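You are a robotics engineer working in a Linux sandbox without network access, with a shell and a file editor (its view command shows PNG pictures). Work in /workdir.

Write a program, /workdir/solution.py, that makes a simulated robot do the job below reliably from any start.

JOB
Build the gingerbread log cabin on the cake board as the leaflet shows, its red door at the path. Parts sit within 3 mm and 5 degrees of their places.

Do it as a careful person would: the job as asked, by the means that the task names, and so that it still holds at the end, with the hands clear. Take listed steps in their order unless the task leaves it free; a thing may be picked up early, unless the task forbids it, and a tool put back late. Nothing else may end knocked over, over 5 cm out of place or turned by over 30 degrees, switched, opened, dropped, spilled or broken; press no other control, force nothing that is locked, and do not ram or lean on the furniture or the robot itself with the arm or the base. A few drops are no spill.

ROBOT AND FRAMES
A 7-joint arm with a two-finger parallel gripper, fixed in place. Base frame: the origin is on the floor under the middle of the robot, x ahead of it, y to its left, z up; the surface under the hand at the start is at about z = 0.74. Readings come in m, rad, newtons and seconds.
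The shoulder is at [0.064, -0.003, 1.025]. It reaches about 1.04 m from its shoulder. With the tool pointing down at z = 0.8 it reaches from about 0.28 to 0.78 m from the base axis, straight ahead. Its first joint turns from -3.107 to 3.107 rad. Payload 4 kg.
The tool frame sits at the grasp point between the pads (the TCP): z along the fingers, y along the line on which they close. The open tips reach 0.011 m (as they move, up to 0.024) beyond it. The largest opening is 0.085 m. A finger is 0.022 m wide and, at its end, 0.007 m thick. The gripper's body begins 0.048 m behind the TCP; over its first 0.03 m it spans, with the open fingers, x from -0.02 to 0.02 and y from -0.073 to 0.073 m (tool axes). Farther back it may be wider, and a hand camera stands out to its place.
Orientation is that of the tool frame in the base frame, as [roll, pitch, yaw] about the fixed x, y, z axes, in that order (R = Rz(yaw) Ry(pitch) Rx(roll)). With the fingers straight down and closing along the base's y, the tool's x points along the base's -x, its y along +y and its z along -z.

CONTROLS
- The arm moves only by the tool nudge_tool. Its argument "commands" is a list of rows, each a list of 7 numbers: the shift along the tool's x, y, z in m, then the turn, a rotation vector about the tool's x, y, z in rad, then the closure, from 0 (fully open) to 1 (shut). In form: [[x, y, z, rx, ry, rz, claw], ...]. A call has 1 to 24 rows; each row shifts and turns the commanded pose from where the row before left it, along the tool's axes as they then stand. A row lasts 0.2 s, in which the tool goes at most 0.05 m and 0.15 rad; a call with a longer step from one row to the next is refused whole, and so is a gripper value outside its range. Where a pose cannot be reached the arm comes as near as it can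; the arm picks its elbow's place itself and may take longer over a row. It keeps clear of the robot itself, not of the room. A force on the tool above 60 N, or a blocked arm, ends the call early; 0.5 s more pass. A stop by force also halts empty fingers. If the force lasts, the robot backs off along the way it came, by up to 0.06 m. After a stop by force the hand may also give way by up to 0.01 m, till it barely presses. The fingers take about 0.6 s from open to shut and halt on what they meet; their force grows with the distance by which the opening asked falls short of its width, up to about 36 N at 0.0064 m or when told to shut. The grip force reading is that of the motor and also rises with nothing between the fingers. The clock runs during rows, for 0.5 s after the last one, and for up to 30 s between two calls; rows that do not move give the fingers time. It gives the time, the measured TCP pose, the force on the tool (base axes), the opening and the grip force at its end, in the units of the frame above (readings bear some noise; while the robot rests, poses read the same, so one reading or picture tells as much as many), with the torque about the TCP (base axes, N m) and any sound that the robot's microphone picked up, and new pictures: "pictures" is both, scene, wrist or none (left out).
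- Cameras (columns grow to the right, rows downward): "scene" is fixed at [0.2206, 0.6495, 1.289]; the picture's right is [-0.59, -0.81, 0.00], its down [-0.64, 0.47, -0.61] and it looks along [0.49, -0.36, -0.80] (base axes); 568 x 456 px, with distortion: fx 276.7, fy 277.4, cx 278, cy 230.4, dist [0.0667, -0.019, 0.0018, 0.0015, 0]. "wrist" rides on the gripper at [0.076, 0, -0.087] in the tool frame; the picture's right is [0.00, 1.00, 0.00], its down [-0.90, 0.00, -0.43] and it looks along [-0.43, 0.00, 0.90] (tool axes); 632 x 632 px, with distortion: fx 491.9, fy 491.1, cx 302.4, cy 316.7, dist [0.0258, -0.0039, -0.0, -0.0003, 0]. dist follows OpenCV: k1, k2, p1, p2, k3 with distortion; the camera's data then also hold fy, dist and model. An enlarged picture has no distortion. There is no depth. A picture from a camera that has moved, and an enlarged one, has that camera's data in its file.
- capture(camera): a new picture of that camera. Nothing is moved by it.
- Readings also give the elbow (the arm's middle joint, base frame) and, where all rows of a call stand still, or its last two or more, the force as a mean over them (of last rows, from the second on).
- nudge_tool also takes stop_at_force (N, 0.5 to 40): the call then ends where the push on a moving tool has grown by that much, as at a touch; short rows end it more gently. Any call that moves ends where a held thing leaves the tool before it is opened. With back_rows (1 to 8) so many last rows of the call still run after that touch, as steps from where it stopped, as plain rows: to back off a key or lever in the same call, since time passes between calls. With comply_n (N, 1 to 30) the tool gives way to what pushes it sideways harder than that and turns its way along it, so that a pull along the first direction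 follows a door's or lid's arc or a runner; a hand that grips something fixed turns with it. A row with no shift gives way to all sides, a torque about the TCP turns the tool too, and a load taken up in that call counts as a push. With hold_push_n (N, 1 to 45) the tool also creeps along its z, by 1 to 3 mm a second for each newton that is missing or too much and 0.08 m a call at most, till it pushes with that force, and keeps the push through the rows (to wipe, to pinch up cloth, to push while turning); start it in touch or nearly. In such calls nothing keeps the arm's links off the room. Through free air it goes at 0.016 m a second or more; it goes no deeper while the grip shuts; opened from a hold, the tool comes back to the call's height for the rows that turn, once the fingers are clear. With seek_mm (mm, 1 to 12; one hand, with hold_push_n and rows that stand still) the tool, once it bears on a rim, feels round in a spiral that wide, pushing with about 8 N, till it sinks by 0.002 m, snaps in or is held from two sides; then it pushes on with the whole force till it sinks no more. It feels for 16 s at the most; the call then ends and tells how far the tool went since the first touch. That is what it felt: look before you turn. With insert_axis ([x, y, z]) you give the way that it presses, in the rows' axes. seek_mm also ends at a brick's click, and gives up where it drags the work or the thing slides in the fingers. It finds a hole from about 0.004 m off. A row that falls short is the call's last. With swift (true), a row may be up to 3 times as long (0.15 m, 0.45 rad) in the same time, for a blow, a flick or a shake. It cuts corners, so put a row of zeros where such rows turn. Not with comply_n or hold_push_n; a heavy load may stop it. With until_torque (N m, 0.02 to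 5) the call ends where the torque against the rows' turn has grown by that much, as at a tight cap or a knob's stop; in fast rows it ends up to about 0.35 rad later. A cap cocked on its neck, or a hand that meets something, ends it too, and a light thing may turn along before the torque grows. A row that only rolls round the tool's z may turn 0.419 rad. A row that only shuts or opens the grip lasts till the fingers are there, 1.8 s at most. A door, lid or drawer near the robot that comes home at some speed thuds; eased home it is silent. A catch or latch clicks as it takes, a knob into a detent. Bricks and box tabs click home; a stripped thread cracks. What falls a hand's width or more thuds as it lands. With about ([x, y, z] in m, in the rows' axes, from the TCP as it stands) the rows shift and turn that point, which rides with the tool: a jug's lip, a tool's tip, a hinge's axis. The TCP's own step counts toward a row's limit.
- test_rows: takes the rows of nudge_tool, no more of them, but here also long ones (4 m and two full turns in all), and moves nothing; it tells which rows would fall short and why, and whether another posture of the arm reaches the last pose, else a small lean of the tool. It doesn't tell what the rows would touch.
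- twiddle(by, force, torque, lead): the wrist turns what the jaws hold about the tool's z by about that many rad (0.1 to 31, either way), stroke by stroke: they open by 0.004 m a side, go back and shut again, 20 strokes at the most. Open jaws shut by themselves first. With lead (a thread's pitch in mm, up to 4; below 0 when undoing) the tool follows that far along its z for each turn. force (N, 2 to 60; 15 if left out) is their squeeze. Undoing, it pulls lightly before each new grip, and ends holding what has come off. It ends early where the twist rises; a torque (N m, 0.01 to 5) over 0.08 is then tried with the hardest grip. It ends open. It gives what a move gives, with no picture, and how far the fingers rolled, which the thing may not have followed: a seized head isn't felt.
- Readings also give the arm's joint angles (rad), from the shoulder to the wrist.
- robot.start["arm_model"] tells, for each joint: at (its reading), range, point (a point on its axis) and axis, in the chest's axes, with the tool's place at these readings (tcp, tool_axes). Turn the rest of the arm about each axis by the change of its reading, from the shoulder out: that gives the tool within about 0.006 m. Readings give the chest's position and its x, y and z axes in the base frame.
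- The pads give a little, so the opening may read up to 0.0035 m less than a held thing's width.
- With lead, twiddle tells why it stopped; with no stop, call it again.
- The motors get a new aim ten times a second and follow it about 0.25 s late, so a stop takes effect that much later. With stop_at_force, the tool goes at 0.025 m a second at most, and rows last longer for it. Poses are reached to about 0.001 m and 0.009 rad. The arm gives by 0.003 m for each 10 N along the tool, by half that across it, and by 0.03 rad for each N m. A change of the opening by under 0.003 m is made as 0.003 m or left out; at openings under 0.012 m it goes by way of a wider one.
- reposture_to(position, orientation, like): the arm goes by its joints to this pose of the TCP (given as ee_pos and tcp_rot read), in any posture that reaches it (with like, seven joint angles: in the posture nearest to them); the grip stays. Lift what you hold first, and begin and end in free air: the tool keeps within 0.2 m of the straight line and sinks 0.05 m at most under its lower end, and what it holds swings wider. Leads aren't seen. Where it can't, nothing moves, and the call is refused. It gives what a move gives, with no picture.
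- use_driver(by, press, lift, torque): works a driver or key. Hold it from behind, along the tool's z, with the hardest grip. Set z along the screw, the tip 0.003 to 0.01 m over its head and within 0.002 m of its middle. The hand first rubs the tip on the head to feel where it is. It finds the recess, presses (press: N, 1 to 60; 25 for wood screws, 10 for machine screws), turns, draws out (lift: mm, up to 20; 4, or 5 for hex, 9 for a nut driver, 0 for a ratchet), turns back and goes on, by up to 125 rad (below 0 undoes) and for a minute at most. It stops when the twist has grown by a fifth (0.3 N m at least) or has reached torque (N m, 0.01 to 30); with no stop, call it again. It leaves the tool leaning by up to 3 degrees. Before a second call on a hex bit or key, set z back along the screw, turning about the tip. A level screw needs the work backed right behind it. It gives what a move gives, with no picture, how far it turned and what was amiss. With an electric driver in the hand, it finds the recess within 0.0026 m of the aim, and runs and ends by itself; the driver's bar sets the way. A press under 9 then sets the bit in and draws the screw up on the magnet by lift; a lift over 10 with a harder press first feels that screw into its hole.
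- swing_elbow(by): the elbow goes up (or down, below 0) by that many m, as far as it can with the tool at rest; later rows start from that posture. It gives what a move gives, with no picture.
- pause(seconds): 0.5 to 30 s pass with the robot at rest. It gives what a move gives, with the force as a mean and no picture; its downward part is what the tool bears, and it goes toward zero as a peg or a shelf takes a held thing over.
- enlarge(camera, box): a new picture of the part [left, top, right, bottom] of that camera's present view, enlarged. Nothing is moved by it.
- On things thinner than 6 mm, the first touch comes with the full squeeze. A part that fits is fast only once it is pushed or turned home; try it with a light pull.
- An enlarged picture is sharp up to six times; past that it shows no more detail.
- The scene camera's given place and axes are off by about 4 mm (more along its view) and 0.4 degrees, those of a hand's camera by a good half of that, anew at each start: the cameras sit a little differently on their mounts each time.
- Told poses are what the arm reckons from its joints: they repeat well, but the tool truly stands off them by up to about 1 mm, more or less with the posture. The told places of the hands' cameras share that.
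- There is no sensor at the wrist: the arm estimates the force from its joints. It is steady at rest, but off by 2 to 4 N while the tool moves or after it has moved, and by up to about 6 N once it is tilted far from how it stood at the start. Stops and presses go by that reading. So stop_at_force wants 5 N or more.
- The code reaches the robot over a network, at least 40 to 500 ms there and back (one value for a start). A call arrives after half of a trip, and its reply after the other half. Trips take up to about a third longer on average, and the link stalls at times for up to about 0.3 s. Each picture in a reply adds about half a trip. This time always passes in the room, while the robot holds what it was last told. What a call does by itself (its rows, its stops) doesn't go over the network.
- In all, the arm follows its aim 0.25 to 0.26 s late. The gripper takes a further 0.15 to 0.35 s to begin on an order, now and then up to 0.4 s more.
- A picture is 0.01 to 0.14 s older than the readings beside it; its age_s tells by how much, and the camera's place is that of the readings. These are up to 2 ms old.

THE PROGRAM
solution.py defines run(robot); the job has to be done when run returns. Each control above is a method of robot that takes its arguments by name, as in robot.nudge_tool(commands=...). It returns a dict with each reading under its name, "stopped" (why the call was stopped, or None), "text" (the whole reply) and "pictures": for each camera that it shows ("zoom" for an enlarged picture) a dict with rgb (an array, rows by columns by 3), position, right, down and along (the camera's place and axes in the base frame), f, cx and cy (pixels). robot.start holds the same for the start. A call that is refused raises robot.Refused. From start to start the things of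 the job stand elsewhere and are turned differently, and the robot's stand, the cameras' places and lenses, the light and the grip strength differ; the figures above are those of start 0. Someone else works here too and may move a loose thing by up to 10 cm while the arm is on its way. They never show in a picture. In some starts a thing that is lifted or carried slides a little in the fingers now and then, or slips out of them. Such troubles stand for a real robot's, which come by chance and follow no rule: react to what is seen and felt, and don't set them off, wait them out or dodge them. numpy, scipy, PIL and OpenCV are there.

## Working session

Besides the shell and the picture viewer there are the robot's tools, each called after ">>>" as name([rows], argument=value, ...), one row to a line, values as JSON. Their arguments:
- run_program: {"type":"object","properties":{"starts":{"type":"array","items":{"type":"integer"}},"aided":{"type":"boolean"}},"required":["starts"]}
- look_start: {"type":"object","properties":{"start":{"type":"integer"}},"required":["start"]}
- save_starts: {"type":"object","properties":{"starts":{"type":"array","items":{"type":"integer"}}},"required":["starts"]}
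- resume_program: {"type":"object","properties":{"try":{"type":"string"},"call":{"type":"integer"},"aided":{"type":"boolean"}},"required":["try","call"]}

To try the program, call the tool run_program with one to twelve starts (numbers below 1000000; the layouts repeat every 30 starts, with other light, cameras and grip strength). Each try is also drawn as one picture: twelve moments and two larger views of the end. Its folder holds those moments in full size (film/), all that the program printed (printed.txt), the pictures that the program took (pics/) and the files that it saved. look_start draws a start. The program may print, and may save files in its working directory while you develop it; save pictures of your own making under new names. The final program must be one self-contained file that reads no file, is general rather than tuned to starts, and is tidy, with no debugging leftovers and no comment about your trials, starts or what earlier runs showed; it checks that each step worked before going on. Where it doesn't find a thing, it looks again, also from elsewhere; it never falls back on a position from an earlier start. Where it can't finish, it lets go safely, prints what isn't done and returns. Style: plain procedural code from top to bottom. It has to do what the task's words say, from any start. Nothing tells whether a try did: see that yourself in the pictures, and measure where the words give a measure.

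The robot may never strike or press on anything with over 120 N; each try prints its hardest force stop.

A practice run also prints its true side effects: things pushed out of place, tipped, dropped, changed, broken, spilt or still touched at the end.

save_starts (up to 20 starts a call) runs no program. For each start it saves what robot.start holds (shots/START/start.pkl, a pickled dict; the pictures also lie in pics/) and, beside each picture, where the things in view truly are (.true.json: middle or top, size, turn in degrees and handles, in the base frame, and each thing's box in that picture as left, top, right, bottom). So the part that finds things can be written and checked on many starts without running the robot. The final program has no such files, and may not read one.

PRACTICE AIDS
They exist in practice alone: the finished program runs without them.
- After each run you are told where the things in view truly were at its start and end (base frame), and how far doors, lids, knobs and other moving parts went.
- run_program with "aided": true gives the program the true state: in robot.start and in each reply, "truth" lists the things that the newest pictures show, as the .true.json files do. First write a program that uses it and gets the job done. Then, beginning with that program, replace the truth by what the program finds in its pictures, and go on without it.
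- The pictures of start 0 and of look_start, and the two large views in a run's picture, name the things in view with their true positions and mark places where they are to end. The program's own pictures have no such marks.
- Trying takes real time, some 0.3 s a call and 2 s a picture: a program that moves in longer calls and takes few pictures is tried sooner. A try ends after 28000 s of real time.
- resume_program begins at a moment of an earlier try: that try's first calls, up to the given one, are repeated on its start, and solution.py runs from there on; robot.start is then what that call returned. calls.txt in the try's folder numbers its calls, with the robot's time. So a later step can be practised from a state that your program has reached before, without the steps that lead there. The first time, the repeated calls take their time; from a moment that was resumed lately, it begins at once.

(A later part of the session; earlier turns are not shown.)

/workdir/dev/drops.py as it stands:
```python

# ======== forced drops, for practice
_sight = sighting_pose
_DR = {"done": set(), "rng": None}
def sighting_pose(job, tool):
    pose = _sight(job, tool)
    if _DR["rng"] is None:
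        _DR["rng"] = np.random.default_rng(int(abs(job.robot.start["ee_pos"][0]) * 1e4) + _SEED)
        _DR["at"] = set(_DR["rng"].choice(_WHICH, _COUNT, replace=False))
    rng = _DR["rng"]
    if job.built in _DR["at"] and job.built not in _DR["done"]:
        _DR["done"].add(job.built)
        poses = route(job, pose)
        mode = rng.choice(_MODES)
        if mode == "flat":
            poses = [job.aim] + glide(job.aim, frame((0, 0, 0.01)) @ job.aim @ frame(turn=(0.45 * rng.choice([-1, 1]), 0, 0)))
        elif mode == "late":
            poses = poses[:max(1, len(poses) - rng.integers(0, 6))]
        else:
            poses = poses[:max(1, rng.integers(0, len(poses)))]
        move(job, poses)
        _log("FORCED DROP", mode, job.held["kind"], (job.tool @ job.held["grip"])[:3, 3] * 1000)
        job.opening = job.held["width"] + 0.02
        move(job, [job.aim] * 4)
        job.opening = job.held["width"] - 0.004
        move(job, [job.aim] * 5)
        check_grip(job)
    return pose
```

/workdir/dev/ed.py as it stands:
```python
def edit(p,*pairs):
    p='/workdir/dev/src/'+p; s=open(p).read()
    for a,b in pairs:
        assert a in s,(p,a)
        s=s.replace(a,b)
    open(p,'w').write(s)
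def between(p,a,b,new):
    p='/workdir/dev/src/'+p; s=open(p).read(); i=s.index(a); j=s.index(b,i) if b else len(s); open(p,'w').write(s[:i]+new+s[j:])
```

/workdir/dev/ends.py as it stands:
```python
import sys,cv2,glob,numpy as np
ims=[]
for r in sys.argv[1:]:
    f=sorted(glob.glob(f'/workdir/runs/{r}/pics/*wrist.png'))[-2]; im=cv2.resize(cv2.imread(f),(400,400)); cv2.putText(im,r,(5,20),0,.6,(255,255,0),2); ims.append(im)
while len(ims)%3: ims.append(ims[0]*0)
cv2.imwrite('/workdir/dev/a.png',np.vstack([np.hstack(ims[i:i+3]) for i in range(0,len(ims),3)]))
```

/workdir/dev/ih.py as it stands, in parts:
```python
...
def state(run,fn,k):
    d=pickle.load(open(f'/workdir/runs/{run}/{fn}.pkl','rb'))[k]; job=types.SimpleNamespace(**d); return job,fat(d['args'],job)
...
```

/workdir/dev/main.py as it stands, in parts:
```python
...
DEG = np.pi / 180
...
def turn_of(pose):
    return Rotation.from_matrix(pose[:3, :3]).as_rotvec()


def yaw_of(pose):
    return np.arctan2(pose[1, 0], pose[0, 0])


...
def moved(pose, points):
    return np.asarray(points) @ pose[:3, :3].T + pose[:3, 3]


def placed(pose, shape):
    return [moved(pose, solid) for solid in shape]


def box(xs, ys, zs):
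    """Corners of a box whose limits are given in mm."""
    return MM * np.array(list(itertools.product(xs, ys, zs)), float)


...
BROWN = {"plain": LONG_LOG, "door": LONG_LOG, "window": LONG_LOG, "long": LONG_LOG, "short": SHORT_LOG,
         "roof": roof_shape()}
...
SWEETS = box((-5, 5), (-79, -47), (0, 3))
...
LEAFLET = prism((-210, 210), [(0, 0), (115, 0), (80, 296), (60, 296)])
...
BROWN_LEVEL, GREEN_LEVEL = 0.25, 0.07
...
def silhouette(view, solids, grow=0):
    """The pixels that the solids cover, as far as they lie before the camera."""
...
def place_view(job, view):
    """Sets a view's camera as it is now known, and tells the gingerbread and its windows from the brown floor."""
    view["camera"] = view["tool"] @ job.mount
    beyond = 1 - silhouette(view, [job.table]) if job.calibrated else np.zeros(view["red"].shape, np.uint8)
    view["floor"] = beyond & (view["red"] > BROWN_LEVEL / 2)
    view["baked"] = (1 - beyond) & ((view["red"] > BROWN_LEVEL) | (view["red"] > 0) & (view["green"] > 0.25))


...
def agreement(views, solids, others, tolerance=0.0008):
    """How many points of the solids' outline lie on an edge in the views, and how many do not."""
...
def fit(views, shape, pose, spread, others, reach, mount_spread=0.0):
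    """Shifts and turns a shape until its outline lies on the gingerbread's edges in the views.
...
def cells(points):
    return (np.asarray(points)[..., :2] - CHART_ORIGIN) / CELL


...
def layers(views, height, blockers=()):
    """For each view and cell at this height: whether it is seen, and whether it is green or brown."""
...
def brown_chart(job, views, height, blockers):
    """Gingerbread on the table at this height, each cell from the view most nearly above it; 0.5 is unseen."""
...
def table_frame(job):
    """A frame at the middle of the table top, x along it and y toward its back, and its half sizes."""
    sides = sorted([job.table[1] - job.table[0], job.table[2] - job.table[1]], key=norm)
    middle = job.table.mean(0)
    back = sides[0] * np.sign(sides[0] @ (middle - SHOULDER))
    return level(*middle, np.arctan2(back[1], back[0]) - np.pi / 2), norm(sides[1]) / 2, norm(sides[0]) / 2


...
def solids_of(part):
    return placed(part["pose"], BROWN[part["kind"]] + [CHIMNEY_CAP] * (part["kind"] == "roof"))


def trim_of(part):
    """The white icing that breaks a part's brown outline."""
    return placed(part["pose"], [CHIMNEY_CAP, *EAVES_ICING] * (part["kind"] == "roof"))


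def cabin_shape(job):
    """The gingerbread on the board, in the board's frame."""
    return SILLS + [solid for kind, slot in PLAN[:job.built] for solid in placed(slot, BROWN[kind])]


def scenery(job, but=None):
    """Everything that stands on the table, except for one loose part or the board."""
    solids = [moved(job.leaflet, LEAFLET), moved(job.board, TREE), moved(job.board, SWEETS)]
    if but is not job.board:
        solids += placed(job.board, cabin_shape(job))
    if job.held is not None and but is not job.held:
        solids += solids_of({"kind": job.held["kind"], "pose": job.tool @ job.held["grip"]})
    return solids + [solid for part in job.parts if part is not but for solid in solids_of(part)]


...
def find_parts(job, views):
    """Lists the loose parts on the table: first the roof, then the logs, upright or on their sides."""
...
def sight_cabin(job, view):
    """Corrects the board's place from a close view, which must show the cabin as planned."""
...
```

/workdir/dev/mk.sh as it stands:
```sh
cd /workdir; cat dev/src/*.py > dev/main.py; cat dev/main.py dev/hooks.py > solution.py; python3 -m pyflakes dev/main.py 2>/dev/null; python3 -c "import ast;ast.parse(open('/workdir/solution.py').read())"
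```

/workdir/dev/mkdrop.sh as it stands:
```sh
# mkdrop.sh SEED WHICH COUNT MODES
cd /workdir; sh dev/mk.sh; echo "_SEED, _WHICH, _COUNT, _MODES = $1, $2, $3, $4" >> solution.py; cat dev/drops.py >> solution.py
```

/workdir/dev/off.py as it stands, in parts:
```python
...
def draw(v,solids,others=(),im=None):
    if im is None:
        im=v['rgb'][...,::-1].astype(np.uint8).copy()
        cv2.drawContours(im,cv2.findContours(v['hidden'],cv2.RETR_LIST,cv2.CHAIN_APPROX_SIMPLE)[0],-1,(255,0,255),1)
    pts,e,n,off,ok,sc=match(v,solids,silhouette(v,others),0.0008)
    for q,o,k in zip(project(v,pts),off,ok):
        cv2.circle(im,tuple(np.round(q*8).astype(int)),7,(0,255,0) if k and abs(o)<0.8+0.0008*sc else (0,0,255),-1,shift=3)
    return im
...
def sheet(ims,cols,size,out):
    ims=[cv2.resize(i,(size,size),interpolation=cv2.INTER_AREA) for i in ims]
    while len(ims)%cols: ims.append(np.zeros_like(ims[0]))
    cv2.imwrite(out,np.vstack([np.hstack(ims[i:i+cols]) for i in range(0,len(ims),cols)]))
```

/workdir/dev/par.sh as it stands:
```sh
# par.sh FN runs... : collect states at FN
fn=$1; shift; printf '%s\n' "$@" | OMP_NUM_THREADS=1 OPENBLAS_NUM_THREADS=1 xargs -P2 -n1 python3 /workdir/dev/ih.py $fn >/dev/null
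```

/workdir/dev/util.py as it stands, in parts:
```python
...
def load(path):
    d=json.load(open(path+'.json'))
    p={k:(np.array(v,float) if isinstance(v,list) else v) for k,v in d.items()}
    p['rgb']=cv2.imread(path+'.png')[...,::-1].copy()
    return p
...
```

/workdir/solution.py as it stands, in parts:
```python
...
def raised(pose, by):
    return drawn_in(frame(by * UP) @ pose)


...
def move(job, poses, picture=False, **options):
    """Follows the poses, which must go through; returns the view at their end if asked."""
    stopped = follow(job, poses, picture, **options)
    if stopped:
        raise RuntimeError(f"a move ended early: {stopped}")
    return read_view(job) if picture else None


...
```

```bash
cd /workdir; sh dev/par.sh sight_cabin runs/026_start39 >/dev/null 2>&1; cat > dev/t32.py <<'EOF'
import sys; sys.path.insert(0,'/workdir/dev')
from ih import *
run,k=sys.argv[1],int(sys.argv[2])
job,(view,)=state(run,'sight_cabin',k)
others=scenery(job,job.board)
board = fit([view], cabin_shape(job), job.board, [0.004, 0.004, 0.0007, 0.002, 0.002, 0.02], others, 0.005)[0]
print(agreement([view], placed(board, cabin_shape(job)), others))
held={"kind": job.held["kind"], "pose": job.tool @ job.held["grip"]}
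sheet([draw(view,placed(board,cabin_shape(job)),others),draw(view,placed(held['pose'],BROWN[held['kind']]),scenery(job,job.held)+trim_of(held))],2,632,'dev/a.png')
EOF
python3 dev/t32.py 026_start39 -1
```

```text
(np.int64(250), np.int64(88))
```

View /workdir/dev/a.png

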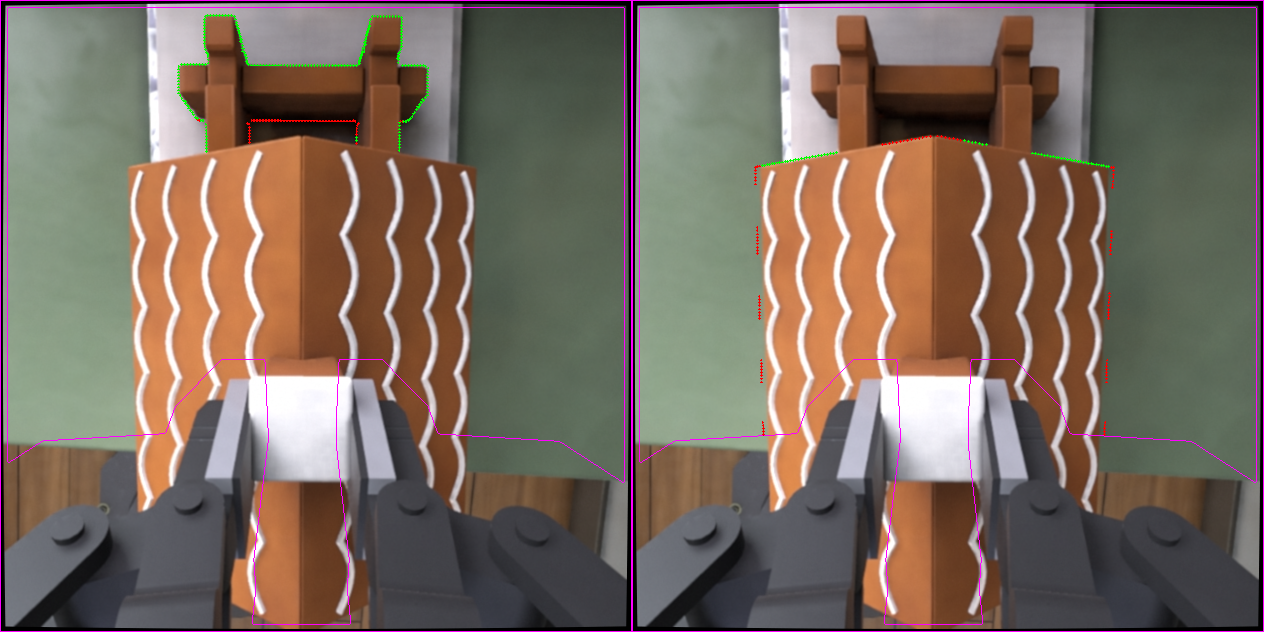

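```bash
cd /workdir; cat > dev/margins.py <<'EOF'
import sys,re,glob,collections
rows=collections.defaultdict(list)
for pat in sys.argv[1:]:
  for f in sorted(glob.glob(f'/workdir/runs/{pat}_start*/log.txt')):
    lvl=-1; run=f.split('/')[3]
    for l in open(f):
        m=re.search(r'== next (\d)',l)
        if m: lvl=int(m[1])
        for key,a,b in (('  cabin ',2,50),('  seated',2,40),('  changes',1.5,40),('  picked',1.5,40),('study ',2,100),('in hand',1.5,30)):
            if key in l:
                g=re.findall(r'(\d+)/(\d+)',l.split(']',1)[1])
                if not g: continue
                good,bad=max(((int(x),int(y)) for x,y in g),key=lambda t:t[0]-t[1])
                rows[key].append((round(good/(a*bad+b),2),good,bad,lvl,run))
for k,v in rows.items():
    v.sort(); print(k,len(v)); [print('    ',x) for x in v[:7]]
EOF
python3 dev/margins.py 017 018 025 026
```

```text
study  92
     (0.44, 1195, 1306, 6, '025_start42')
     (0.44, 1195, 1323, 6, '025_start42')
     (0.46, 1216, 1277, 6, '025_start42')
     (0.54, 1116, 979, 6, '025_start47')
     (0.54, 1122, 991, 6, '025_start47')
     (0.55, 1130, 974, 6, '025_start47')
     (0.58, 1155, 954, 6, '025_start47')
  changes 281
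     (2.38, 131, 10, 6, '025_start42')
     (2.88, 167, 12, 6, '018_start37')
     (3.15, 126, 0, 3, '018_start32')
     (3.55, 275, 25, 1, '017_start18')
     (3.62, 161, 3, 6, '026_start48')
     (3.64, 293, 27, 1, '017_start41')
     (3.7, 148, 0, 3, '018_start32')
  picked 281
     (1.78, 135, 24, 6, '025_start42')
     (1.81, 324, 93, 1, '017_start18')
     (2.69, 132, 6, 6, '018_start37')
     (3.42, 373, 46, 1, '017_start41')
     (3.91, 321, 28, 1, '026_start44')
     (4.17, 167, 0, 6, '018_start33')
     (4.17, 173, 1, 6, '026_start44')
in hand 233
     (0.11, 20, 103, 6, '026_start39')
     (0.17, 27, 89, 6, '017_start43')
     (0.56, 91, 89, 0, '026_start47')
     (2.09, 91, 9, 6, '018_start37')
     (2.22, 153, 26, 6, '018_start38')
     (2.25, 152, 25, 6, '018_start38')
     (2.32, 153, 24, 6, '018_start38')
  cabin  232
     (1.11, 250, 88, 6, '026_start39')
     (1.3, 197, 51, 6, '018_start38')
     (1.31, 194, 49, 6, '018_start38')
     (1.31, 196, 50, 6, '018_start38')
     (1.34, 201, 50, 6, '018_start38')
     (1.8, 231, 39, 6, '018_start31')
     (1.98, 99, 0, 6, '018_start37')
  seated 218
     (2.17, 169, 19, 6, '017_start41')
     (2.23, 268, 40, 4, '017_start34')
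     (2.33, 140, 10, 6, '018_start37')
     (3.02, 278, 26, 4, '026_start46')
     (3.13, 169, 7, 6, '017_start4')
     (3.18, 178, 8, 6, '018_start30')
     (3.38, 169, 5, 6, '026_start47')
```

```bash
cd /workdir; cat > /tmp/e1.py <<'EOF'
import sys; sys.path.insert(0,'/workdir/dev')
from ed import *
edit('b_shapes.py',('''TREE =''','''CABIN_FLOOR = box((-43, 43), (-29, 29), (0,))
TREE ='''))
edit('e_survey.py',
('''    """Everything that stands on the table, except for one loose part or the board."""
    solids = [moved(job.leaflet, LEAFLET), moved(job.board, TREE), moved(job.board, SWEETS)]
''','''    """What stands on the table, except for one loose part or the board, and the deep shade within the walls."""
    solids = [moved(job.leaflet, LEAFLET), *placed(job.board, [TREE, SWEETS] + [CABIN_FLOOR] * (job.built > 3))]
'''))
EOF
python3 /tmp/e1.py; sh dev/mk.sh; cat > dev/t33.py <<'EOF'
import sys; sys.path.insert(0,'/workdir/dev')
from ih import *
np.set_printoptions(precision=1,suppress=True,linewidth=220)
import main as MM_
for run in sys.argv[1:]:
    n=len(pickle.load(open(f'runs/{run}/sight_cabin.pkl','rb')))
    for k in range(n):
        job,(view,)=state(run,'sight_cabin',k)
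        if job.built<4: continue
        out=[]
        for drop in (1,0):
            others=scenery(job,job.board)
            if drop: del others[3]
            board = fit([view], cabin_shape(job), job.board, [0.004, 0.004, 0.0007, 0.002, 0.002, 0.02], others, 0.005)[0]
            g,b=agreement([view], placed(board, cabin_shape(job)), others); d=inv(job.board)@board
            out.append(f"{g}/{b} {d[:3,3]*1000} {turn_of(d)[2]/DEG:.2f}")
        print(run,k,job.built,*out,sep='  ')
EOF
ls runs/*/sight_cabin.pkl; python3 dev/t33.py 026_start39 018_start38
```

```text
runs/017_start15/sight_cabin.pkl
runs/017_start17/sight_cabin.pkl
runs/017_start18/sight_cabin.pkl
runs/017_start19/sight_cabin.pkl
runs/017_start34/sight_cabin.pkl
runs/017_start4/sight_cabin.pkl
runs/017_start41/sight_cabin.pkl
runs/017_start43/sight_cabin.pkl
runs/018_start30/sight_cabin.pkl
runs/018_start35/sight_cabin.pkl
runs/018_start36/sight_cabin.pkl
runs/018_start38/sight_cabin.pkl
runs/026_start39/sight_cabin.pkl
026_start39  4  4  572/29 [0.2 0.6 0. ] 0.08  472/5 [ 0.1  0.5 -0. ] 0.05
026_start39  5  5  496/7 [ 1.   0.  -0.1] -0.07  366/0 [ 1.2 -0.  -0. ] -0.08
026_start39  6  6  250/88 [ 1.1  0.2 -0.5] -0.17  249/2 [ 1.1  0.2 -0.5] -0.18
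018_start38  4  4  506/7 [-0.5  0.1  0.3] -0.01  370/3 [-0.3  0.1  0.4] 0.11
018_start38  5  5  586/19 [ 0.3 -0.2  0.5] 0.04  466/4 [ 0.3 -0.1  0.6] 0.01
018_start38  6  6  194/49 [ 0.5 -0.2 -0.1] 0.21  186/0 [ 0.5 -0.2 -0. ] 0.22
018_start38  7  6  201/50 [-0.4  0.1 -0. ] -0.22  193/0 [-0.4  0.1 -0.1] -0.23
018_start38  8  6  197/51 [ 0.1 -0.  -0.2] 0.05  187/7 [ 0.1 -0.  -0.1] 0.07
018_start38  9  6  196/50 [-0.1  0.7  0. ] -0.04  186/6 [-0.1  0.7 -0. ] -0.07
018_start38  10  6  225/3 [-0.3  0.2  0.2] -0.02  210/2 [-0.2  0.2  0.1] 0.00
018_start38  11  6  210/1 [ 0.1 -1.3  0.5] -0.06  210/0 [ 0.1 -1.3  0.5] -0.06
018_start38  12  6  242/2 [0.2 0.4 0.1] -0.12  217/0 [ 0.3  0.3 -0. ] -0.04
```

```bash
cd /workdir; python3 - <<'EOF'
s=open('/workdir/dev/drops.py').read()
s=s.replace('''        move(job, [job.aim] * 4)
        job.opening''','''        move(job, [job.aim] * 4 + [raised(job.aim, r) for r in (0.01, 0.025, 0.04)])
        job.opening''').replace("rng.integers(0, 6)","rng.integers(0, 5)")
open('/workdir/dev/drops.py','w').write(s)
EOF
sh dev/mkdrop.sh 2 "[6]" 1 "['late']"; python3 -c "import ast;ast.parse(open('solution.py').read())"; tail -8 solution.py
```

```text
        move(job, poses)
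        _log("FORCED DROP", mode, job.held["kind"], (job.tool @ job.held["grip"])[:3, 3] * 1000)
        job.opening = job.held["width"] + 0.02
        move(job, [job.aim] * 4 + [raised(job.aim, r) for r in (0.01, 0.025, 0.04)])
        job.opening = job.held["width"] - 0.004
        move(job, [job.aim] * 5)
        check_grip(job)
    return pose
```

>>> run_program(starts=[60,61,62,63,65,66,67,68], aided=true)

```text
start 60: the program ran to its end; ended at 376 s after 133 calls; force stops 0; side effects: none; picture: runs/027_start60/film.png
truly, at the start (base frame, m): cake board middle [0.574, 0.313, 0.764], turned -55.0 degrees; door log middle [0.384, 0.454, 0.754], turned -41.0 degrees; long log middle [0.642, 0.079, 0.754], turned 119.0 degrees; short log middle [0.351, 0.587, 0.754], turned -12.0 degrees; window log middle [0.326, 0.429, 0.754], turned -45.0 degrees; short log middle [0.829, 0.049, 0.754], turned 64.0 degrees; window log middle [0.459, 0.502, 0.754], turned 161.0 degrees; cabin roof middle [0.745, 0.169, 0.784], turned 37.0 degrees
truly, at the end (base frame, m): cake board middle [0.574, 0.313, 0.764], turned -55.0 degrees; short log middle [0.545, 0.353, 0.78], turned -145.0 degrees; window log middle [0.545, 0.292, 0.794], turned 125.0 degrees; window log middle [0.602, 0.333, 0.794], turned -55.0 degrees; cabin roof middle [0.573, 0.313, 0.838], turned -55.0 degrees; cabin leaflet middle [0.712, 0.43, 0.888], turned -45.0 degrees
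Looking again: the roof part has left the fingers.
The cabin is built.

start 61: the program ran to its end; ended at 388 s after 140 calls; force stops 0; side effects: none; picture: runs/027_start61/film.png
truly, at the start (base frame, m): cake board middle [0.529, 0.349, 0.764], turned -50.0 degrees; door log middle [0.343, 0.534, 0.754], turned -47.0 degrees; long log middle [0.645, 0.083, 0.754], turned 138.0 degrees; short log middle [0.203, 0.566, 0.754], turned 6.0 degrees; window log middle [0.295, 0.47, 0.754], turned -20.0 degrees; short log middle [0.785, 0.001, 0.754], turned -10.0 degrees; window log middle [0.38, 0.625, 0.754], turned 87.0 degrees; cabin roof middle [0.72, 0.176, 0.784], turned -22.0 degrees
truly, at the end (base frame, m): cake board middle [0.529, 0.349, 0.764], turned -50.0 degrees; long log middle [0.556, 0.372, 0.766], turned -50.0 degrees; short log middle [0.496, 0.387, 0.78], turned 40.0 degrees; window log middle [0.555, 0.37, 0.794], turned 130.0 degrees; window log middle [0.5, 0.326, 0.794], turned -50.0 degrees; cabin roof middle [0.528, 0.348, 0.838], turned 130.0 degrees; cabin leaflet middle [0.68, 0.466, 0.888], turned -45.0 degrees
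Looking again: the roof part has left the fingers.
The cabin is built.

start 62: the program ran to its end; ended at 430 s after 147 calls; force stops 0; side effects: none; picture: runs/027_start62/film.png
truly, at the start (base frame, m): cake board middle [0.562, 0.239, 0.764], turned -52.0 degrees; door log middle [0.452, 0.406, 0.754], turned -168.0 degrees; long log middle [0.659, 0.037, 0.754], turned -33.0 degrees; short log middle [0.307, 0.594, 0.754], turned 1.0 degrees; window log middle [0.284, 0.425, 0.754], turned -56.0 degrees; short log middle [0.771, -0.098, 0.754], turned 165.0 degrees; window log middle [0.416, 0.565, 0.754], turned -116.0 degrees; cabin roof middle [0.837, 0.027, 0.784], turned 137.0 degrees; cabin leaflet middle [0.677, 0.398, 0.888], turned -45.0 degrees
truly, at the end (base frame, m): cake board middle [0.562, 0.239, 0.764], turned -52.0 degrees; door log middle [0.534, 0.218, 0.766], turned 128.0 degrees; long log middle [0.591, 0.262, 0.766], turned 128.0 degrees; short log middle [0.532, 0.278, 0.78], turned 38.0 degrees; window log middle [0.535, 0.217, 0.794], turned 128.0 degrees; window log middle [0.591, 0.26, 0.794], turned 128.0 degrees; cabin roof middle [0.563, 0.239, 0.838], turned -52.0 degrees; cabin leaflet middle [0.677, 0.398, 0.888], turned -45.0 degrees
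Looking again: the roof part is not between the fingers.
Looking again: the roof part has left the fingers.
The cabin is built.

start 63: the program ran to its end; ended at 575 s after 185 calls; force stops 0; side effects: none; picture: runs/027_start63/film.png
truly, at the start (base frame, m): cake board middle [0.703, 0.282, 0.764], turned -44.0 degrees; door log middle [0.383, 0.458, 0.754], turned -122.0 degrees; long log middle [0.749, 0.022, 0.754], turned 121.0 degrees; short log middle [0.491, 0.552, 0.754], turned -163.0 degrees; window log middle [0.483, 0.386, 0.754], turned -23.0 degrees; short log middle [0.963, 0.142, 0.754], turned -9.0 degrees; window log middle [0.567, 0.445, 0.754], turned -48.0 degrees; cabin roof middle [0.842, 0.09, 0.784], turned 139.0 degrees; inner lid middle [0.126, 0.728, 0.747], turned -45.0 degrees
truly, at the end (base frame, m): cake board middle [0.703, 0.282, 0.764], turned -44.0 degrees; door log middle [0.679, 0.256, 0.766], turned 136.0 degrees; long log middle [0.729, 0.308, 0.766], turned 136.0 degrees; short log middle [0.669, 0.317, 0.78], turned -134.0 degrees; window log middle [0.73, 0.307, 0.794], turned -44.0 degrees; short log middle [0.74, 0.247, 0.78], turned 46.0 degrees; window log middle [0.68, 0.256, 0.794], turned 135.0 degrees; cabin roof middle [0.507, 0.464, 0.785], turned -43.0 degrees; cabin leaflet middle [0.825, 0.397, 0.888], turned -45.0 degrees
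Looking again: the long logs cannot be told apart.
Looking again: the roof part has left the fingers.
Looking again: no roof part is in sight.
Looking again: no roof part is in sight.
Looking again: no roof part is in sight.
Looking again: no roof part is in sight.
Not done; still to be built on: roof

start 65: the program ran to its end; ended at 452 s after 155 calls; force stops 0; side effects: none; picture: runs/027_start65/film.png
truly, at the start (base frame, m): cake board middle [0.501, 0.299, 0.764], turned -40.0 degrees; door log middle [0.316, 0.417, 0.754], turned -24.0 degrees; long log middle [0.524, 0.093, 0.754], turned -35.0 degrees; short log middle [0.334, 0.56, 0.754], turned -143.0 degrees; window log middle [0.198, 0.432, 0.754], turned 140.0 degrees; short log middle [0.766, -0.003, 0.754], turned 112.0 degrees; window log middle [0.458, 0.608, 0.754], turned 105.0 degrees; cabin roof middle [0.675, 0.139, 0.784], turned 21.0 degrees; cabin leaflet middle [0.683, 0.384, 0.888], turned -47.0 degrees
truly, at the end (base frame, m): cake board middle [0.5, 0.298, 0.764], turned -41.0 degrees; door log middle [0.476, 0.271, 0.766], turned 139.0 degrees; long log middle [0.523, 0.326, 0.766], turned 139.0 degrees; short log middle [0.461, 0.33, 0.78], turned -131.0 degrees; window log middle [0.522, 0.325, 0.794], turned -40.0 degrees; short log middle [0.537, 0.265, 0.78], turned -131.0 degrees; window log middle [0.476, 0.27, 0.794], turned -41.0 degrees; cabin roof middle [0.499, 0.297, 0.838], turned -41.0 degrees; cabin leaflet middle [0.683, 0.384, 0.888], turned -47.0 degrees
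Looking again: a move ended early: stopped in row 6: the held thing left the tool; the commanded pose is now the measured one.
Looking again: the roof part has left the fingers.
The cabin is built.

start 66: the program ran to its end; ended at 360 s after 133 calls; force stops 0; side effects: none; picture: runs/027_start66/film.png
truly, at the start (base frame, m): cake board middle [0.531, 0.214, 0.764], turned -41.0 degrees; door log middle [0.337, 0.333, 0.754], turned -50.0 degrees; long log middle [0.634, 0.011, 0.754], turned 148.0 degrees; short log middle [0.203, 0.504, 0.754], turned -103.0 degrees; window log middle [0.266, 0.35, 0.754], turned -48.0 degrees; short log middle [0.837, -0.028, 0.754], turned 10.0 degrees; window log middle [0.338, 0.396, 0.754], turned -38.0 degrees; cabin roof middle [0.723, 0.078, 0.784], turned -46.0 degrees; cabin leaflet middle [0.631, 0.373, 0.888], turned -44.0 degrees
truly, at the end (base frame, m): cake board middle [0.531, 0.214, 0.764], turned -41.0 degrees; door log middle [0.507, 0.187, 0.766], turned 139.0 degrees; long log middle [0.555, 0.242, 0.766], turned -41.0 degrees; short log middle [0.493, 0.247, 0.78], turned -131.0 degrees; window log middle [0.508, 0.187, 0.794], turned 139.0 degrees; short log middle [0.569, 0.182, 0.78], turned 49.0 degrees; window log middle [0.554, 0.241, 0.794], turned 139.0 degrees; cabin roof middle [0.531, 0.214, 0.838], turned -41.0 degrees; cabin leaflet middle [0.631, 0.373, 0.888], turned -44.0 degrees
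Looking again: the roof part has left the fingers.
The cabin is built.

start 67: the program ran to its end; ended at 351 s after 127 calls; force stops 0; side effects: none; picture: runs/027_start67/film.png
truly, at the start (base frame, m): cake board middle [0.651, 0.23, 0.764], turned 151.0 degrees; door log middle [0.459, 0.427, 0.754], turned -54.0 degrees; long log middle [0.772, -0.005, 0.754], turned -44.0 degrees; short log middle [0.399, 0.59, 0.754], turned 105.0 degrees; window log middle [0.384, 0.381, 0.754], turned -46.0 degrees; short log middle [0.883, -0.078, 0.754], turned -96.0 degrees; window log middle [0.534, 0.553, 0.754], turned 29.0 degrees; cabin roof middle [0.934, 0.086, 0.784], turned 141.0 degrees
truly, at the end (base frame, m): cake board middle [0.651, 0.23, 0.764], turned 151.0 degrees; door log middle [0.668, 0.261, 0.766], turned 151.0 degrees; long log middle [0.634, 0.198, 0.766], turned -29.0 degrees; window log middle [0.634, 0.198, 0.794], turned 151.0 degrees; short log middle [0.607, 0.253, 0.78], turned -119.0 degrees; window log middle [0.668, 0.26, 0.794], turned -29.0 degrees; cabin roof middle [0.651, 0.229, 0.838], turned 151.0 degrees; cabin leaflet middle [0.748, 0.394, 0.888], turned -45.0 degrees
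Looking again: the roof part has left the fingers.
The cabin is built.

start 68: the program ran to its end; ended at 500 s after 172 calls; force stops 0; side effects: gc roof on the floor; picture: runs/027_start68/film.png
truly, at the start (base frame, m): cake board middle [0.63, 0.203, 0.764], turned -47.0 degrees; door log middle [0.447, 0.362, 0.754], turned 116.0 degrees; long log middle [0.717, -0.005, 0.754], turned -63.0 degrees; short log middle [0.338, 0.458, 0.754], turned 87.0 degrees; window log middle [0.39, 0.281, 0.754], turned -11.0 degrees; short log middle [0.839, -0.091, 0.754], turned 139.0 degrees; window log middle [0.525, 0.524, 0.754], turned 162.0 degrees; cabin roof middle [0.939, 0.005, 0.784], turned 106.0 degrees
truly, at the end (base frame, m): cake board middle [0.63, 0.203, 0.764], turned -47.0 degrees; door log middle [0.605, 0.179, 0.766], turned -47.0 degrees; long log middle [0.657, 0.228, 0.766], turned 133.0 degrees; short log middle [0.597, 0.24, 0.78], turned 44.0 degrees; window log middle [0.657, 0.229, 0.794], turned 133.0 degrees; short log middle [0.665, 0.168, 0.78], turned -136.0 degrees; window log middle [0.606, 0.179, 0.794], turned 133.0 degrees; cabin roof middle [0.355, -0.115, 0.036], turned 170.0 degrees; cabin leaflet middle [0.748, 0.324, 0.888], turned -45.0 degrees
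Looking again: the roof part has left the fingers.
Looking again: no roof part is in sight.
Looking again: no roof part is in sight.
Looking again: no roof part is in sight.
Looking again: no roof part is in sight.
Not done; still to be built on: roof
```

```bash
cd /workdir; for r in 60 61 62 63 65 66 67 68; do echo "== $r"; grep -E "FORCED|STRAY|RAISED|survey built|study" runs/027_start$r/log.txt | cut -c1-215 | head -14; done; python3 dev/ends.py 027_start63 027_start68 027_start62
```

```text
== 60
[ 15/p 8   16s] study 3 views board [573.9 313.1 752.5]mm [  0.    0.  -54.5]deg mount [0.1 0.1 0.1]mm [-0.1  0.1  0.1]deg 1420/1
[ 18/p10   26s] survey built 0 roof [745.  169.4] 37; plain [641.9  78.9] 119; window [458.9 502.3] 161; door [383.9 453.6] 139; window [325.8 429. ] 135; short [829.2  49.1] 64; short [350.5 587.7] 168
[101/p36  116s] FORCED DROP late roof [530.7 373.7 835. ]
[103/p36  118s] RAISED in seat : the roof part has left the fingers
[117/p44  134s] study 3 views board [574.4 312.4 751.8]mm [  0.    0.  -54.9]deg mount [-0.1  0.2  0.1]mm [-0.1  0.1  0.1]deg 969/405
[121/p47  155s] STRAY roof [521.3 388.6 779.3]mm [-19.7 -39.6 -49.9]deg 371/63 370/64
[121/p47  155s] survey built 6 roof [521.3 388.6] -52 z779 up[ 0.7 -0.   0.7]
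== 61
[ 17/p 9   17s] study 3 views board [528.7 348.9 753.5]mm [  0.    0.  -50.3]deg mount [0.2 3.2 4. ]mm [ 0.1  0.1 -0. ]deg 1453/1
[ 21/p12   35s] survey built 0 roof [719.7 176.3] 158; window [295. 470.] 160; plain [644.7  83.7] 138; window [379.7 625.7] 87; door [343.2 533.7] 133; short [785.5   1.6] 170; short [202.5 565.8] 6
[ 99/p38  124s] FORCED DROP late roof [605.4 274.5 833. ]
[101/p38  125s] RAISED in seat : the roof part has left the fingers
[115/p46  140s] study 3 views board [528.1 348.6 753.3]mm [  0.    0.  -50.4]deg mount [0.3 3.1 3.9]mm [ 0.1  0.1 -0. ]deg 1212/184
[121/p49  160s] STRAY roof [597.3 262.8 779.6]mm [ 24.2  37.7 -61.9]deg 425/42 425/42
[121/p49  160s] survey built 6 roof [597.3 262.8] -65 z780 up[-0.7  0.   0.7]
== 62
[ 18/p 9   21s] study 3 views board [562.5 239.4 751.3]mm [  0.    0.  -52.2]deg mount [-1.3  0.2 -1.6]mm [-0.1 -0.1 -0. ]deg 1415/0
[ 22/p12   35s] survey built 0 roof [837.   27.5] 137; window [416.1 565.3] 64; door [452.3 406.3] 12; plain [658.8  37.8] 147; window [283.5 425.4] 124; short [772.  -97.9] 164; short [306.8 594.3] 1
[ 96/p38  117s] RAISED in pick : the roof part is not between the fingers
[109/p46  132s] study 3 views board [562.4 239.7 751.2]mm [  0.    0.  -52.1]deg mount [-1.4  0.2 -1.6]mm [-0.1 -0.1 -0. ]deg 1413/15
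[109/p46  134s] survey built 6 roof [792.2  -8.8] 136
[117/p48  143s] FORCED DROP late roof [531.8 279.7 831.6]
[119/p48  144s] RAISED in seat : the roof part has left the fingers
[129/p54  155s] study 3 views board [562.4 239.7 751.2]mm [  0.    0.  -52.1]deg mount [-1.4  0.2 -1.6]mm [-0.1 -0.1 -0. ]deg 871/555
[134/p57  170s] STRAY roof [514.6 300.8 773.1]mm [-39.7  19.3 123.5]deg 379/65 378/65
[134/p57  170s] survey built 6 roof [514.6 300.8] 129 z773 up[-0.6  0.   0.8]
== 63
[ 13/p 7   16s] study 3 views board [703.7 282.5 750.8]mm [  0.    0.  -43.6]deg mount [-1.9  2.2 -2. ]mm [ 0.1 -0.  -0.2]deg 1387/22
[ 21/p11   31s] RAISED in survey : the long logs cannot be told apart
[ 33/p18   42s] study 3 views board [704.  282.5 750.7]mm [  0.    0.  -43.6]deg mount [-1.7  2.  -2.1]mm [ 0.1 -0.  -0.2]deg 1429/1
[ 36/p20   53s] STRAY long [382.7 458.4 752.7]mm [ 0.6  0.2 58. ]deg 177/192 108/290 528/1 527/1 437/2 526/1 177/192 91/300
[ 44/p24   61s] survey built 0 roof [843.3  90.8] 139; plain [750.6  21.8] 121; window [483.4 385.8] 157; window [567.6 445.2] 132; short [964.9 143.1] 171; short [490.6 553.2] 18; door [382.6 457.4] 58
[122/p50  149s] FORCED DROP late roof [662.8 315.5 832.3]
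[124/p50  150s] RAISED in seat : the roof part has left the fingers
[135/p57  162s] study 3 views board [705.1 282.3 750.5]mm [  0.    0.  -44.2]deg mount [-1.8  2.4 -2. ]mm [ 0.1 -0.  -0.2]deg 1364/199
[139/p60  179s] STRAY roof none 162/448 166/454
[139/p60  179s] survey built 6 
[139/p60  179s] RAISED in next_move : no roof part is in sight
[148/p66  190s] study 3 views board [705.  282.3 750.5]mm [  0.    0.  -44.1]deg mount [-1.9  2.3 -2. ]mm [ 0.1 -0.  -0.2]deg 1281/260
[152/p69  206s] STRAY roof none 186/369 186/369
[152/p69  206s] survey built 6 
== 65
[ 17/p 9   18s] study 3 views board [500.5 298.6 751. ]mm [  0.    0.  -40.5]deg mount [-2.   1.7 -1.8]mm [ 0.1 -0.3 -0.1]deg 1413/2
[ 21/p12   35s] survey built 0 roof [674.9 138.3] 21; window [197.7 431.7] 140; plain [523.5  92.5] 145; window [458.  607.9] 105; door [316.3 416.3] 156; short [767.   -2.3] 112; short [334.3 560.5] 36
[105/p38  134s] RAISED in move : a move ended early: stopped in row 6: the held thing left the tool; the commanded pose is now the measured one
[118/p46  150s] study 3 views board [499.4 297.5 750.6]mm [  0.    0.  -40.9]deg mount [-2.   1.8 -1.8]mm [ 0.1 -0.3 -0.1]deg 1429/30
[118/p46  151s] survey built 6 roof [678.  139.5] 20
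[125/p48  158s] FORCED DROP late roof [497.  297.6 828.6]
[127/p48  160s] RAISED in seat : the roof part has left the fingers
[137/p54  170s] study 3 views board [499.4 297.5 750.6]mm [  0.    0.  -40.9]deg mount [-2.   1.8 -1.8]mm [ 0.1 -0.3 -0.1]deg 312/1146
[142/p57  184s] STRAY roof [498.4 297.3 807.4]mm [  0.3  -0.1 -26.2]deg 540/97 543/95
[142/p57  184s] survey built 6 roof [498.4 297.3] -26
== 66
[ 15/p 8   19s] study 3 views board [531.1 215.  752.9]mm [  0.    0.  -41.1]deg mount [3.7 0.5 1. ]mm [ 0.1 -0.1 -0.1]deg 1443/41
[ 18/p10   31s] survey built 0 roof [723.2  78.8] 134; window [338.1 396.6] 141; door [336.4 333.2] 130; plain [634.7  12.1] 148; window [265.4 350.6] 131; short [837.6 -28.3] 9; short [201.9 505.3] 76
[ 97/p36  120s] FORCED DROP late roof [530.3 220.6 831.7]
[ 99/p36  121s] RAISED in seat : the roof part has left the fingers
[113/p44  138s] study 3 views board [530.1 215.5 752.9]mm [  0.    0.  -38.8]deg mount [3.7 0.5 1. ]mm [ 0.1 -0.1 -0.1]deg 310/1481
[119/p47  153s] STRAY roof [533.3 218.3 804.8]mm [ -5.9   3.3 -43.1]deg 585/73 585/73
[119/p47  153s] survey built 6 roof [533.3 218.3] -43
== 67
[ 13/p 7   14s] study 3 views board [651.3 230.2 751.2]mm [  0.    0.  151.3]deg mount [ 0.5  1.3 -2.2]mm [-0.2 -0.1 -0. ]deg 1498/7
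[ 16/p10   25s] survey built 0 roof [935.5  88.3] 142; plain [771.8  -4.2] 136; window [533.7 552.9] 29; door [458.9 426.7] 126; window [383.3 380.1] 134; short [399.3 590. ] 105; short [884. -78.] 84
[ 93/p36  108s] FORCED DROP late roof [628.5 243.4 831.3]
[ 95/p36  110s] RAISED in seat : the roof part has left the fingers
[109/p44  126s] study 3 views board [651.6 230.1 751.2]mm [  0.    0.  151.3]deg mount [ 0.5  1.3 -2.2]mm [-0.2 -0.1 -0. ]deg 652/1206
[113/p47  140s] STRAY roof [629.1 243.7 799.8]mm [  3.3  -1.5 -28.6]deg 448/72 452/68
[113/p47  140s] survey built 6 roof [629.1 243.7] -29
== 68
[ 15/p 8   20s] study 3 views board [630.1 203.  751.7]mm [  0.    0.  -46.5]deg mount [-2.1  1.9 -0.4]mm [ 0.  -0.1  0. ]deg 1451/2
[ 21/p11   35s] survey built 0 roof [941.7   5.3] 106; door [447.3 362.2] 117; window [525.5 523.9] 162; plain [716.8  -5.4] 118; window [390.3 281.3] 169; short [840.4 -91.8] 139; short [337.9 457.5] 87
[104/p37  124s] FORCED DROP late roof [575.6 151.9 832.5]
[106/p37  125s] RAISED in seat : the roof part has left the fingers
[120/p45  139s] study 3 views board [631.2 204.  750.9]mm [  0.    0.  -46.5]deg mount [-2.1  1.9 -0.5]mm [ 0.  -0.1  0. ]deg 1590/104
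[124/p48  149s] STRAY roof none 160/347 156/346
[124/p48  149s] survey built 6 
[124/p48  149s] RAISED in next_move : no roof part is in sight
[133/p54  159s] study 3 views board [631.2 203.9 750.7]mm [  0.    0.  -46.5]deg mount [-2.   1.9 -0.6]mm [ 0.  -0.   0.1]deg 1573/97
[137/p57  167s] STRAY roof none 169/329 166/327
[137/p57  167s] survey built 6 
[137/p57  167s] RAISED in next_move : no roof part is in sight
[150/p65  180s] study 3 views board [631.3 203.9 751.1]mm [  0.    0.  -46.5]deg mount [-2.1  2.1 -0.5]mm [ 0.  -0.   0.1]deg 1613/62
[154/p68  188s] STRAY roof none 161/343 156/346
```

View /workdir/dev/a.png

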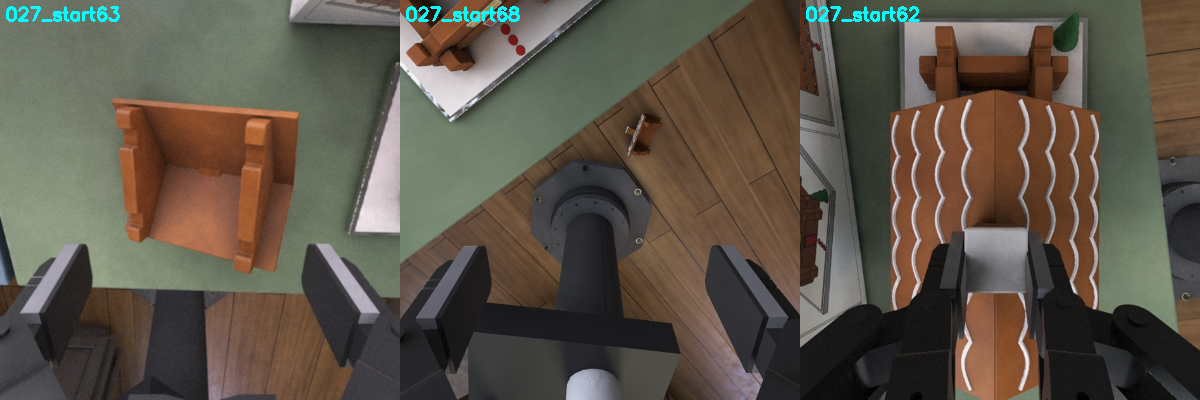

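```bash
cd /workdir; sh dev/par.sh find_parts,identify_logs runs/027_start63 >/dev/null 2>&1; cat > dev/t34.py <<'EOF'
import sys; sys.path.insert(0,'/workdir/dev')
from ih import *
np.set_printoptions(precision=1,suppress=True,linewidth=220)
run,k=sys.argv[1],int(sys.argv[2])
job,(views,)=state(run,'find_parts',k)
if not hasattr(job,'belied'): job.belied=[]
for v in views: place_view(job,v)
import main
G=find_parts.__globals__
_fp=G['fit_part']
def fp(views,part,*a):
    r=_fp(views,part,*a); print('   ',part['kind'],part['pose'][:3,3]*1000,round(yaw_of(part['pose'])/DEG),'->',r[0]['pose'][:3,3]*1000,round(yaw_of(r[0]['pose'])/DEG),r[1:]); return r
G['fit_part']=fp
find_parts(job,views)
print("; ".join(f"{p['kind']} {(p['pose'][:2,3]*1000).round()} {p['misfit']:.2f}"+" flat"*int(p['pose'][2,2]<.5) for p in job.parts))
sheet([draw(v,[s for p in job.parts for s in solids_of(p)],[]) for v in views],3,420,'dev/a.png')
EOF
python3 dev/t34.py 027_start63 0
```

```text
    roof [841.   90.  738.8] 138 -> [843.3  91.2 738.8] 138 (np.int64(245), np.int64(36))
    roof [841.   90.  738.8] -132 -> [845.4 105.4 738.8] -133 (np.int64(84), np.int64(209))
    long [751.5  20.1 752.8] 120 -> [750.6  22.8 752.8] 120 (np.int64(423), np.int64(18))
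    long [751.5  20.1 745.3] 120 -> [746.   20.  745.3] 120 (np.int64(90), np.int64(192))
    short [751.5  20.1 752.8] 120 -> [757.3  11.2 752.8] 120 (np.int64(296), np.int64(35))
    short [751.5  20.1 745.3] 120 -> [753.6   7.1 745.3] 120 (np.int64(58), np.int64(157))
    long [568.6 449.2 752.8] 130 -> [568.3 447.2 752.8] 132 (np.int64(229), np.int64(22))
    long [568.6 449.2 745.3] 130 -> [568.  446.7 745.3] 130 (np.int64(79), np.int64(164))
    short [568.6 449.2 752.8] 130 -> [558.8 457.7 752.8] 132 (np.int64(160), np.int64(50))
    short [568.6 449.2 745.3] 130 -> [569.4 443.9 745.3] 130 (np.int64(43), np.int64(165))
    long [486.1 387.4 752.8] 155 -> [484.2 388.3 752.8] 157 (np.int64(307), np.int64(27))
    long [486.1 387.4 745.3] 155 -> [482.2 386.1 745.3] 154 (np.int64(56), np.int64(184))
    short [486.1 387.4 752.8] 155 -> [497.9 382.8 752.8] 157 (np.int64(234), np.int64(35))
    short [486.1 387.4 745.3] 155 -> [498.9 383.7 745.3] 157 (np.int64(44), np.int64(164))
    long [967.  144.5 752.8] 170 -> [978.9 141.7 752.8] 171 (np.int64(267), np.int64(62))
    long [967.  144.5 745.3] 170 -> [957.3 141.5 745.3] 171 (np.int64(68), np.int64(184))
    short [967.  144.5 752.8] 170 -> [964.9 143.9 752.8] 171 (np.int64(279), np.int64(4))
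    short [967.  144.5 745.3] 170 -> [966.5 145.4 745.3] 165 (np.int64(66), np.int64(183))
    long [372.1 439.4 752.8] 50 -> [367.2 434.4 752.8] 58 (np.int64(123), np.int64(18))
    long [372.1 439.4 745.3] 50 -> [372.1 433.2 745.3] 58 (np.int64(35), np.int64(75))
    short [372.1 439.4 752.8] 50 -> [372.9 443.4 752.8] 58 (np.int64(111), np.int64(16))
    short [372.1 439.4 745.3] 50 -> [376.8 447.2 745.3] 54 (np.int64(22), np.int64(82))
    long [500.8 555.8 752.8] 25 -> [504.4 558.1 752.8] 18 (np.int64(160), np.int64(65))
    long [500.8 555.8 745.3] 25 -> [502.1 565.1 745.3] 22 (np.int64(82), np.int64(158))
    short [500.8 555.8 752.8] 25 -> [491.1 553.8 752.8] 18 (np.int64(191), np.int64(0))
    short [500.8 555.8 745.3] 25 -> [493.1 553.8 745.3] 18 (np.int64(87), np.int64(108))
roof [843.  91.] 0.15; long [751.  23.] 0.04; long [568. 447.] 0.10; long [484. 388.] 0.09; short [965. 144.] 0.01; long [367. 434.] 0.15; short [491. 554.] 0.00
```

View /workdir/dev/a.png

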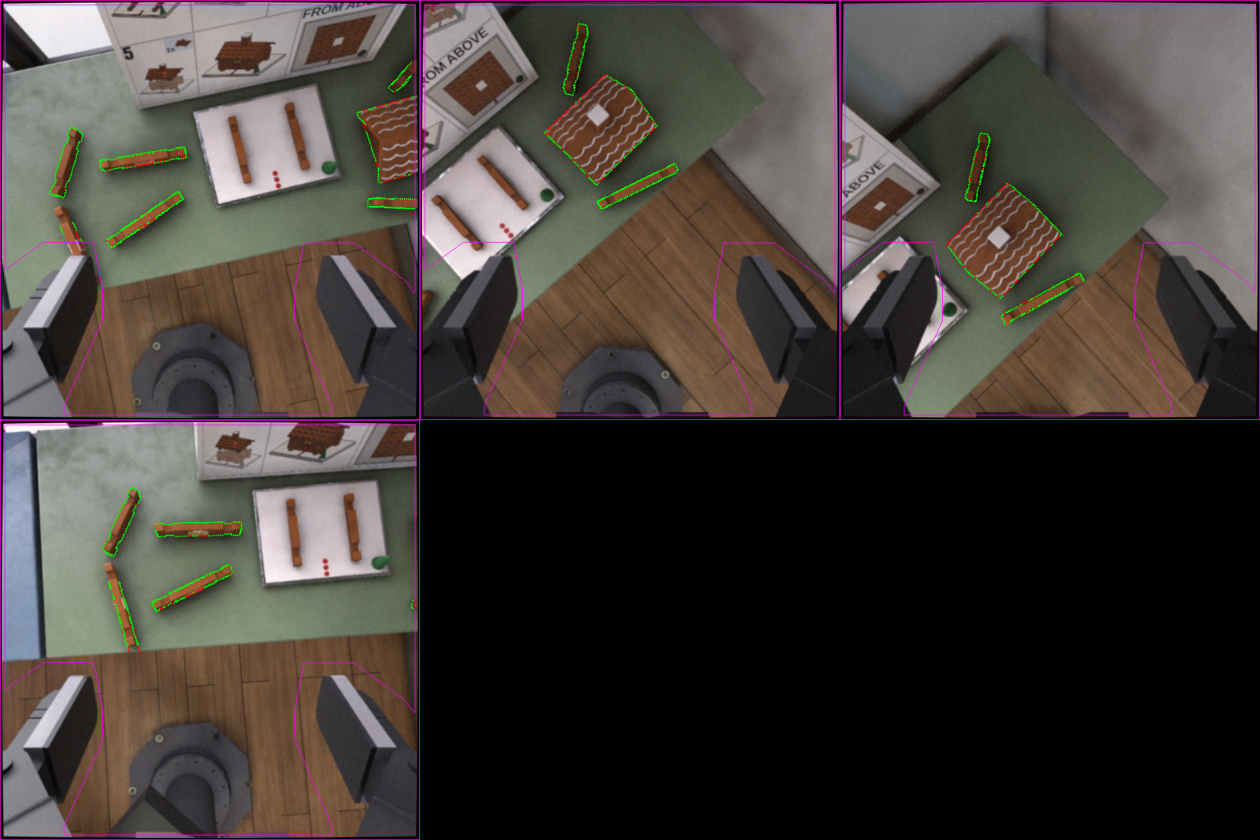

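```bash
cd /workdir; cat > dev/t35.py <<'EOF'
import sys; sys.path.insert(0,'/workdir/dev')
from ih import *
run,k=sys.argv[1],int(sys.argv[2])
job,(views,)=state(run,'find_parts',k)
for v in views: place_view(job,v)
job.parts=[]
chart=brown_chart(job,views,job.height+0.012,scenery(job))
c=cells([float(sys.argv[3]),float(sys.argv[4])]).astype(int)
cut=lambda m:cv2.resize((m[c[1]-45:c[1]+45,c[0]-45:c[0]+45]*255.).astype(np.uint8),(360,360),interpolation=0)
seen,green,brown=layers(views,job.height+0.012,scenery(job))
ims=[cut(chart)]+[cut(b*1.0+0.5*~s) for s,b in zip(seen,brown) if s[c[1]-45:c[1]+45,c[0]-45:c[0]+45].any()]
cv2.imwrite('dev/a.png',np.hstack(ims))
EOF
python3 dev/t35.py 027_start63 0 0.383 0.458
```

```text
(no output)
```

View /workdir/dev/a.png

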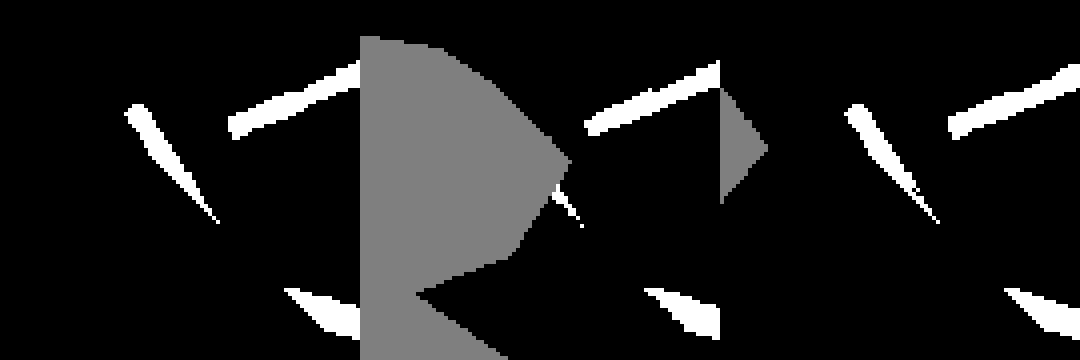

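```bash
cd /workdir; cat > dev/t36.py <<'EOF'
import sys; sys.path.insert(0,'/workdir/dev')
from ih import *
run,k=sys.argv[1],int(sys.argv[2])
job,(views,)=state(run,'find_parts',k)
print(job.table, table_frame(job)[1:])
ims=[]
for v in (views[0],views[-1]):
    im=v['rgb'].astype(np.uint8)[...,::-1].copy()
    s=silhouette(v,[job.table]); im[cv2.morphologyEx(s,cv2.MORPH_GRADIENT,np.ones((3,3)))>0]=(0,0,255)
    g=(cv2.blur(v['green'],(3,3))>GREEN_LEVEL)&(v['red']<0.08)
    ims+=[im,cv2.applyColorMap(np.clip(cv2.blur(v['green'],(3,3))*1000,0,255).astype(np.uint8),cv2.COLORMAP_JET)*np.uint8(1)]
    ims[-1][~g]//=3
    print([ (round(float(v['green'][y:y+20,x:x+20].mean()),3),round(float(v['red'][y:y+20,x:x+20].mean()),3)) for x,y in ((100,100),(100,250),(400,280))])
cv2.imwrite('dev/a.png',cv2.resize(np.vstack([np.hstack(ims[:2]),np.hstack(ims[2:])]),None,fx=.7,fy=.7))
EOF
python3 dev/t36.py 027_start63 0
```

```text
[[ 0.3261  0.408   0.74  ]
 [ 0.9235 -0.1894  0.74  ]
 [ 1.2074  0.0945  0.74  ]
 [ 0.61    0.6919  0.74  ]] (np.float64(0.42244609706522424), np.float64(0.20076810919353114))
[(0.037, -0.039), (0.039, 0.179), (0.01, 0.034)]
[(0.03, -0.032), (0.11, -0.08), (0.141, -0.097)]
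```

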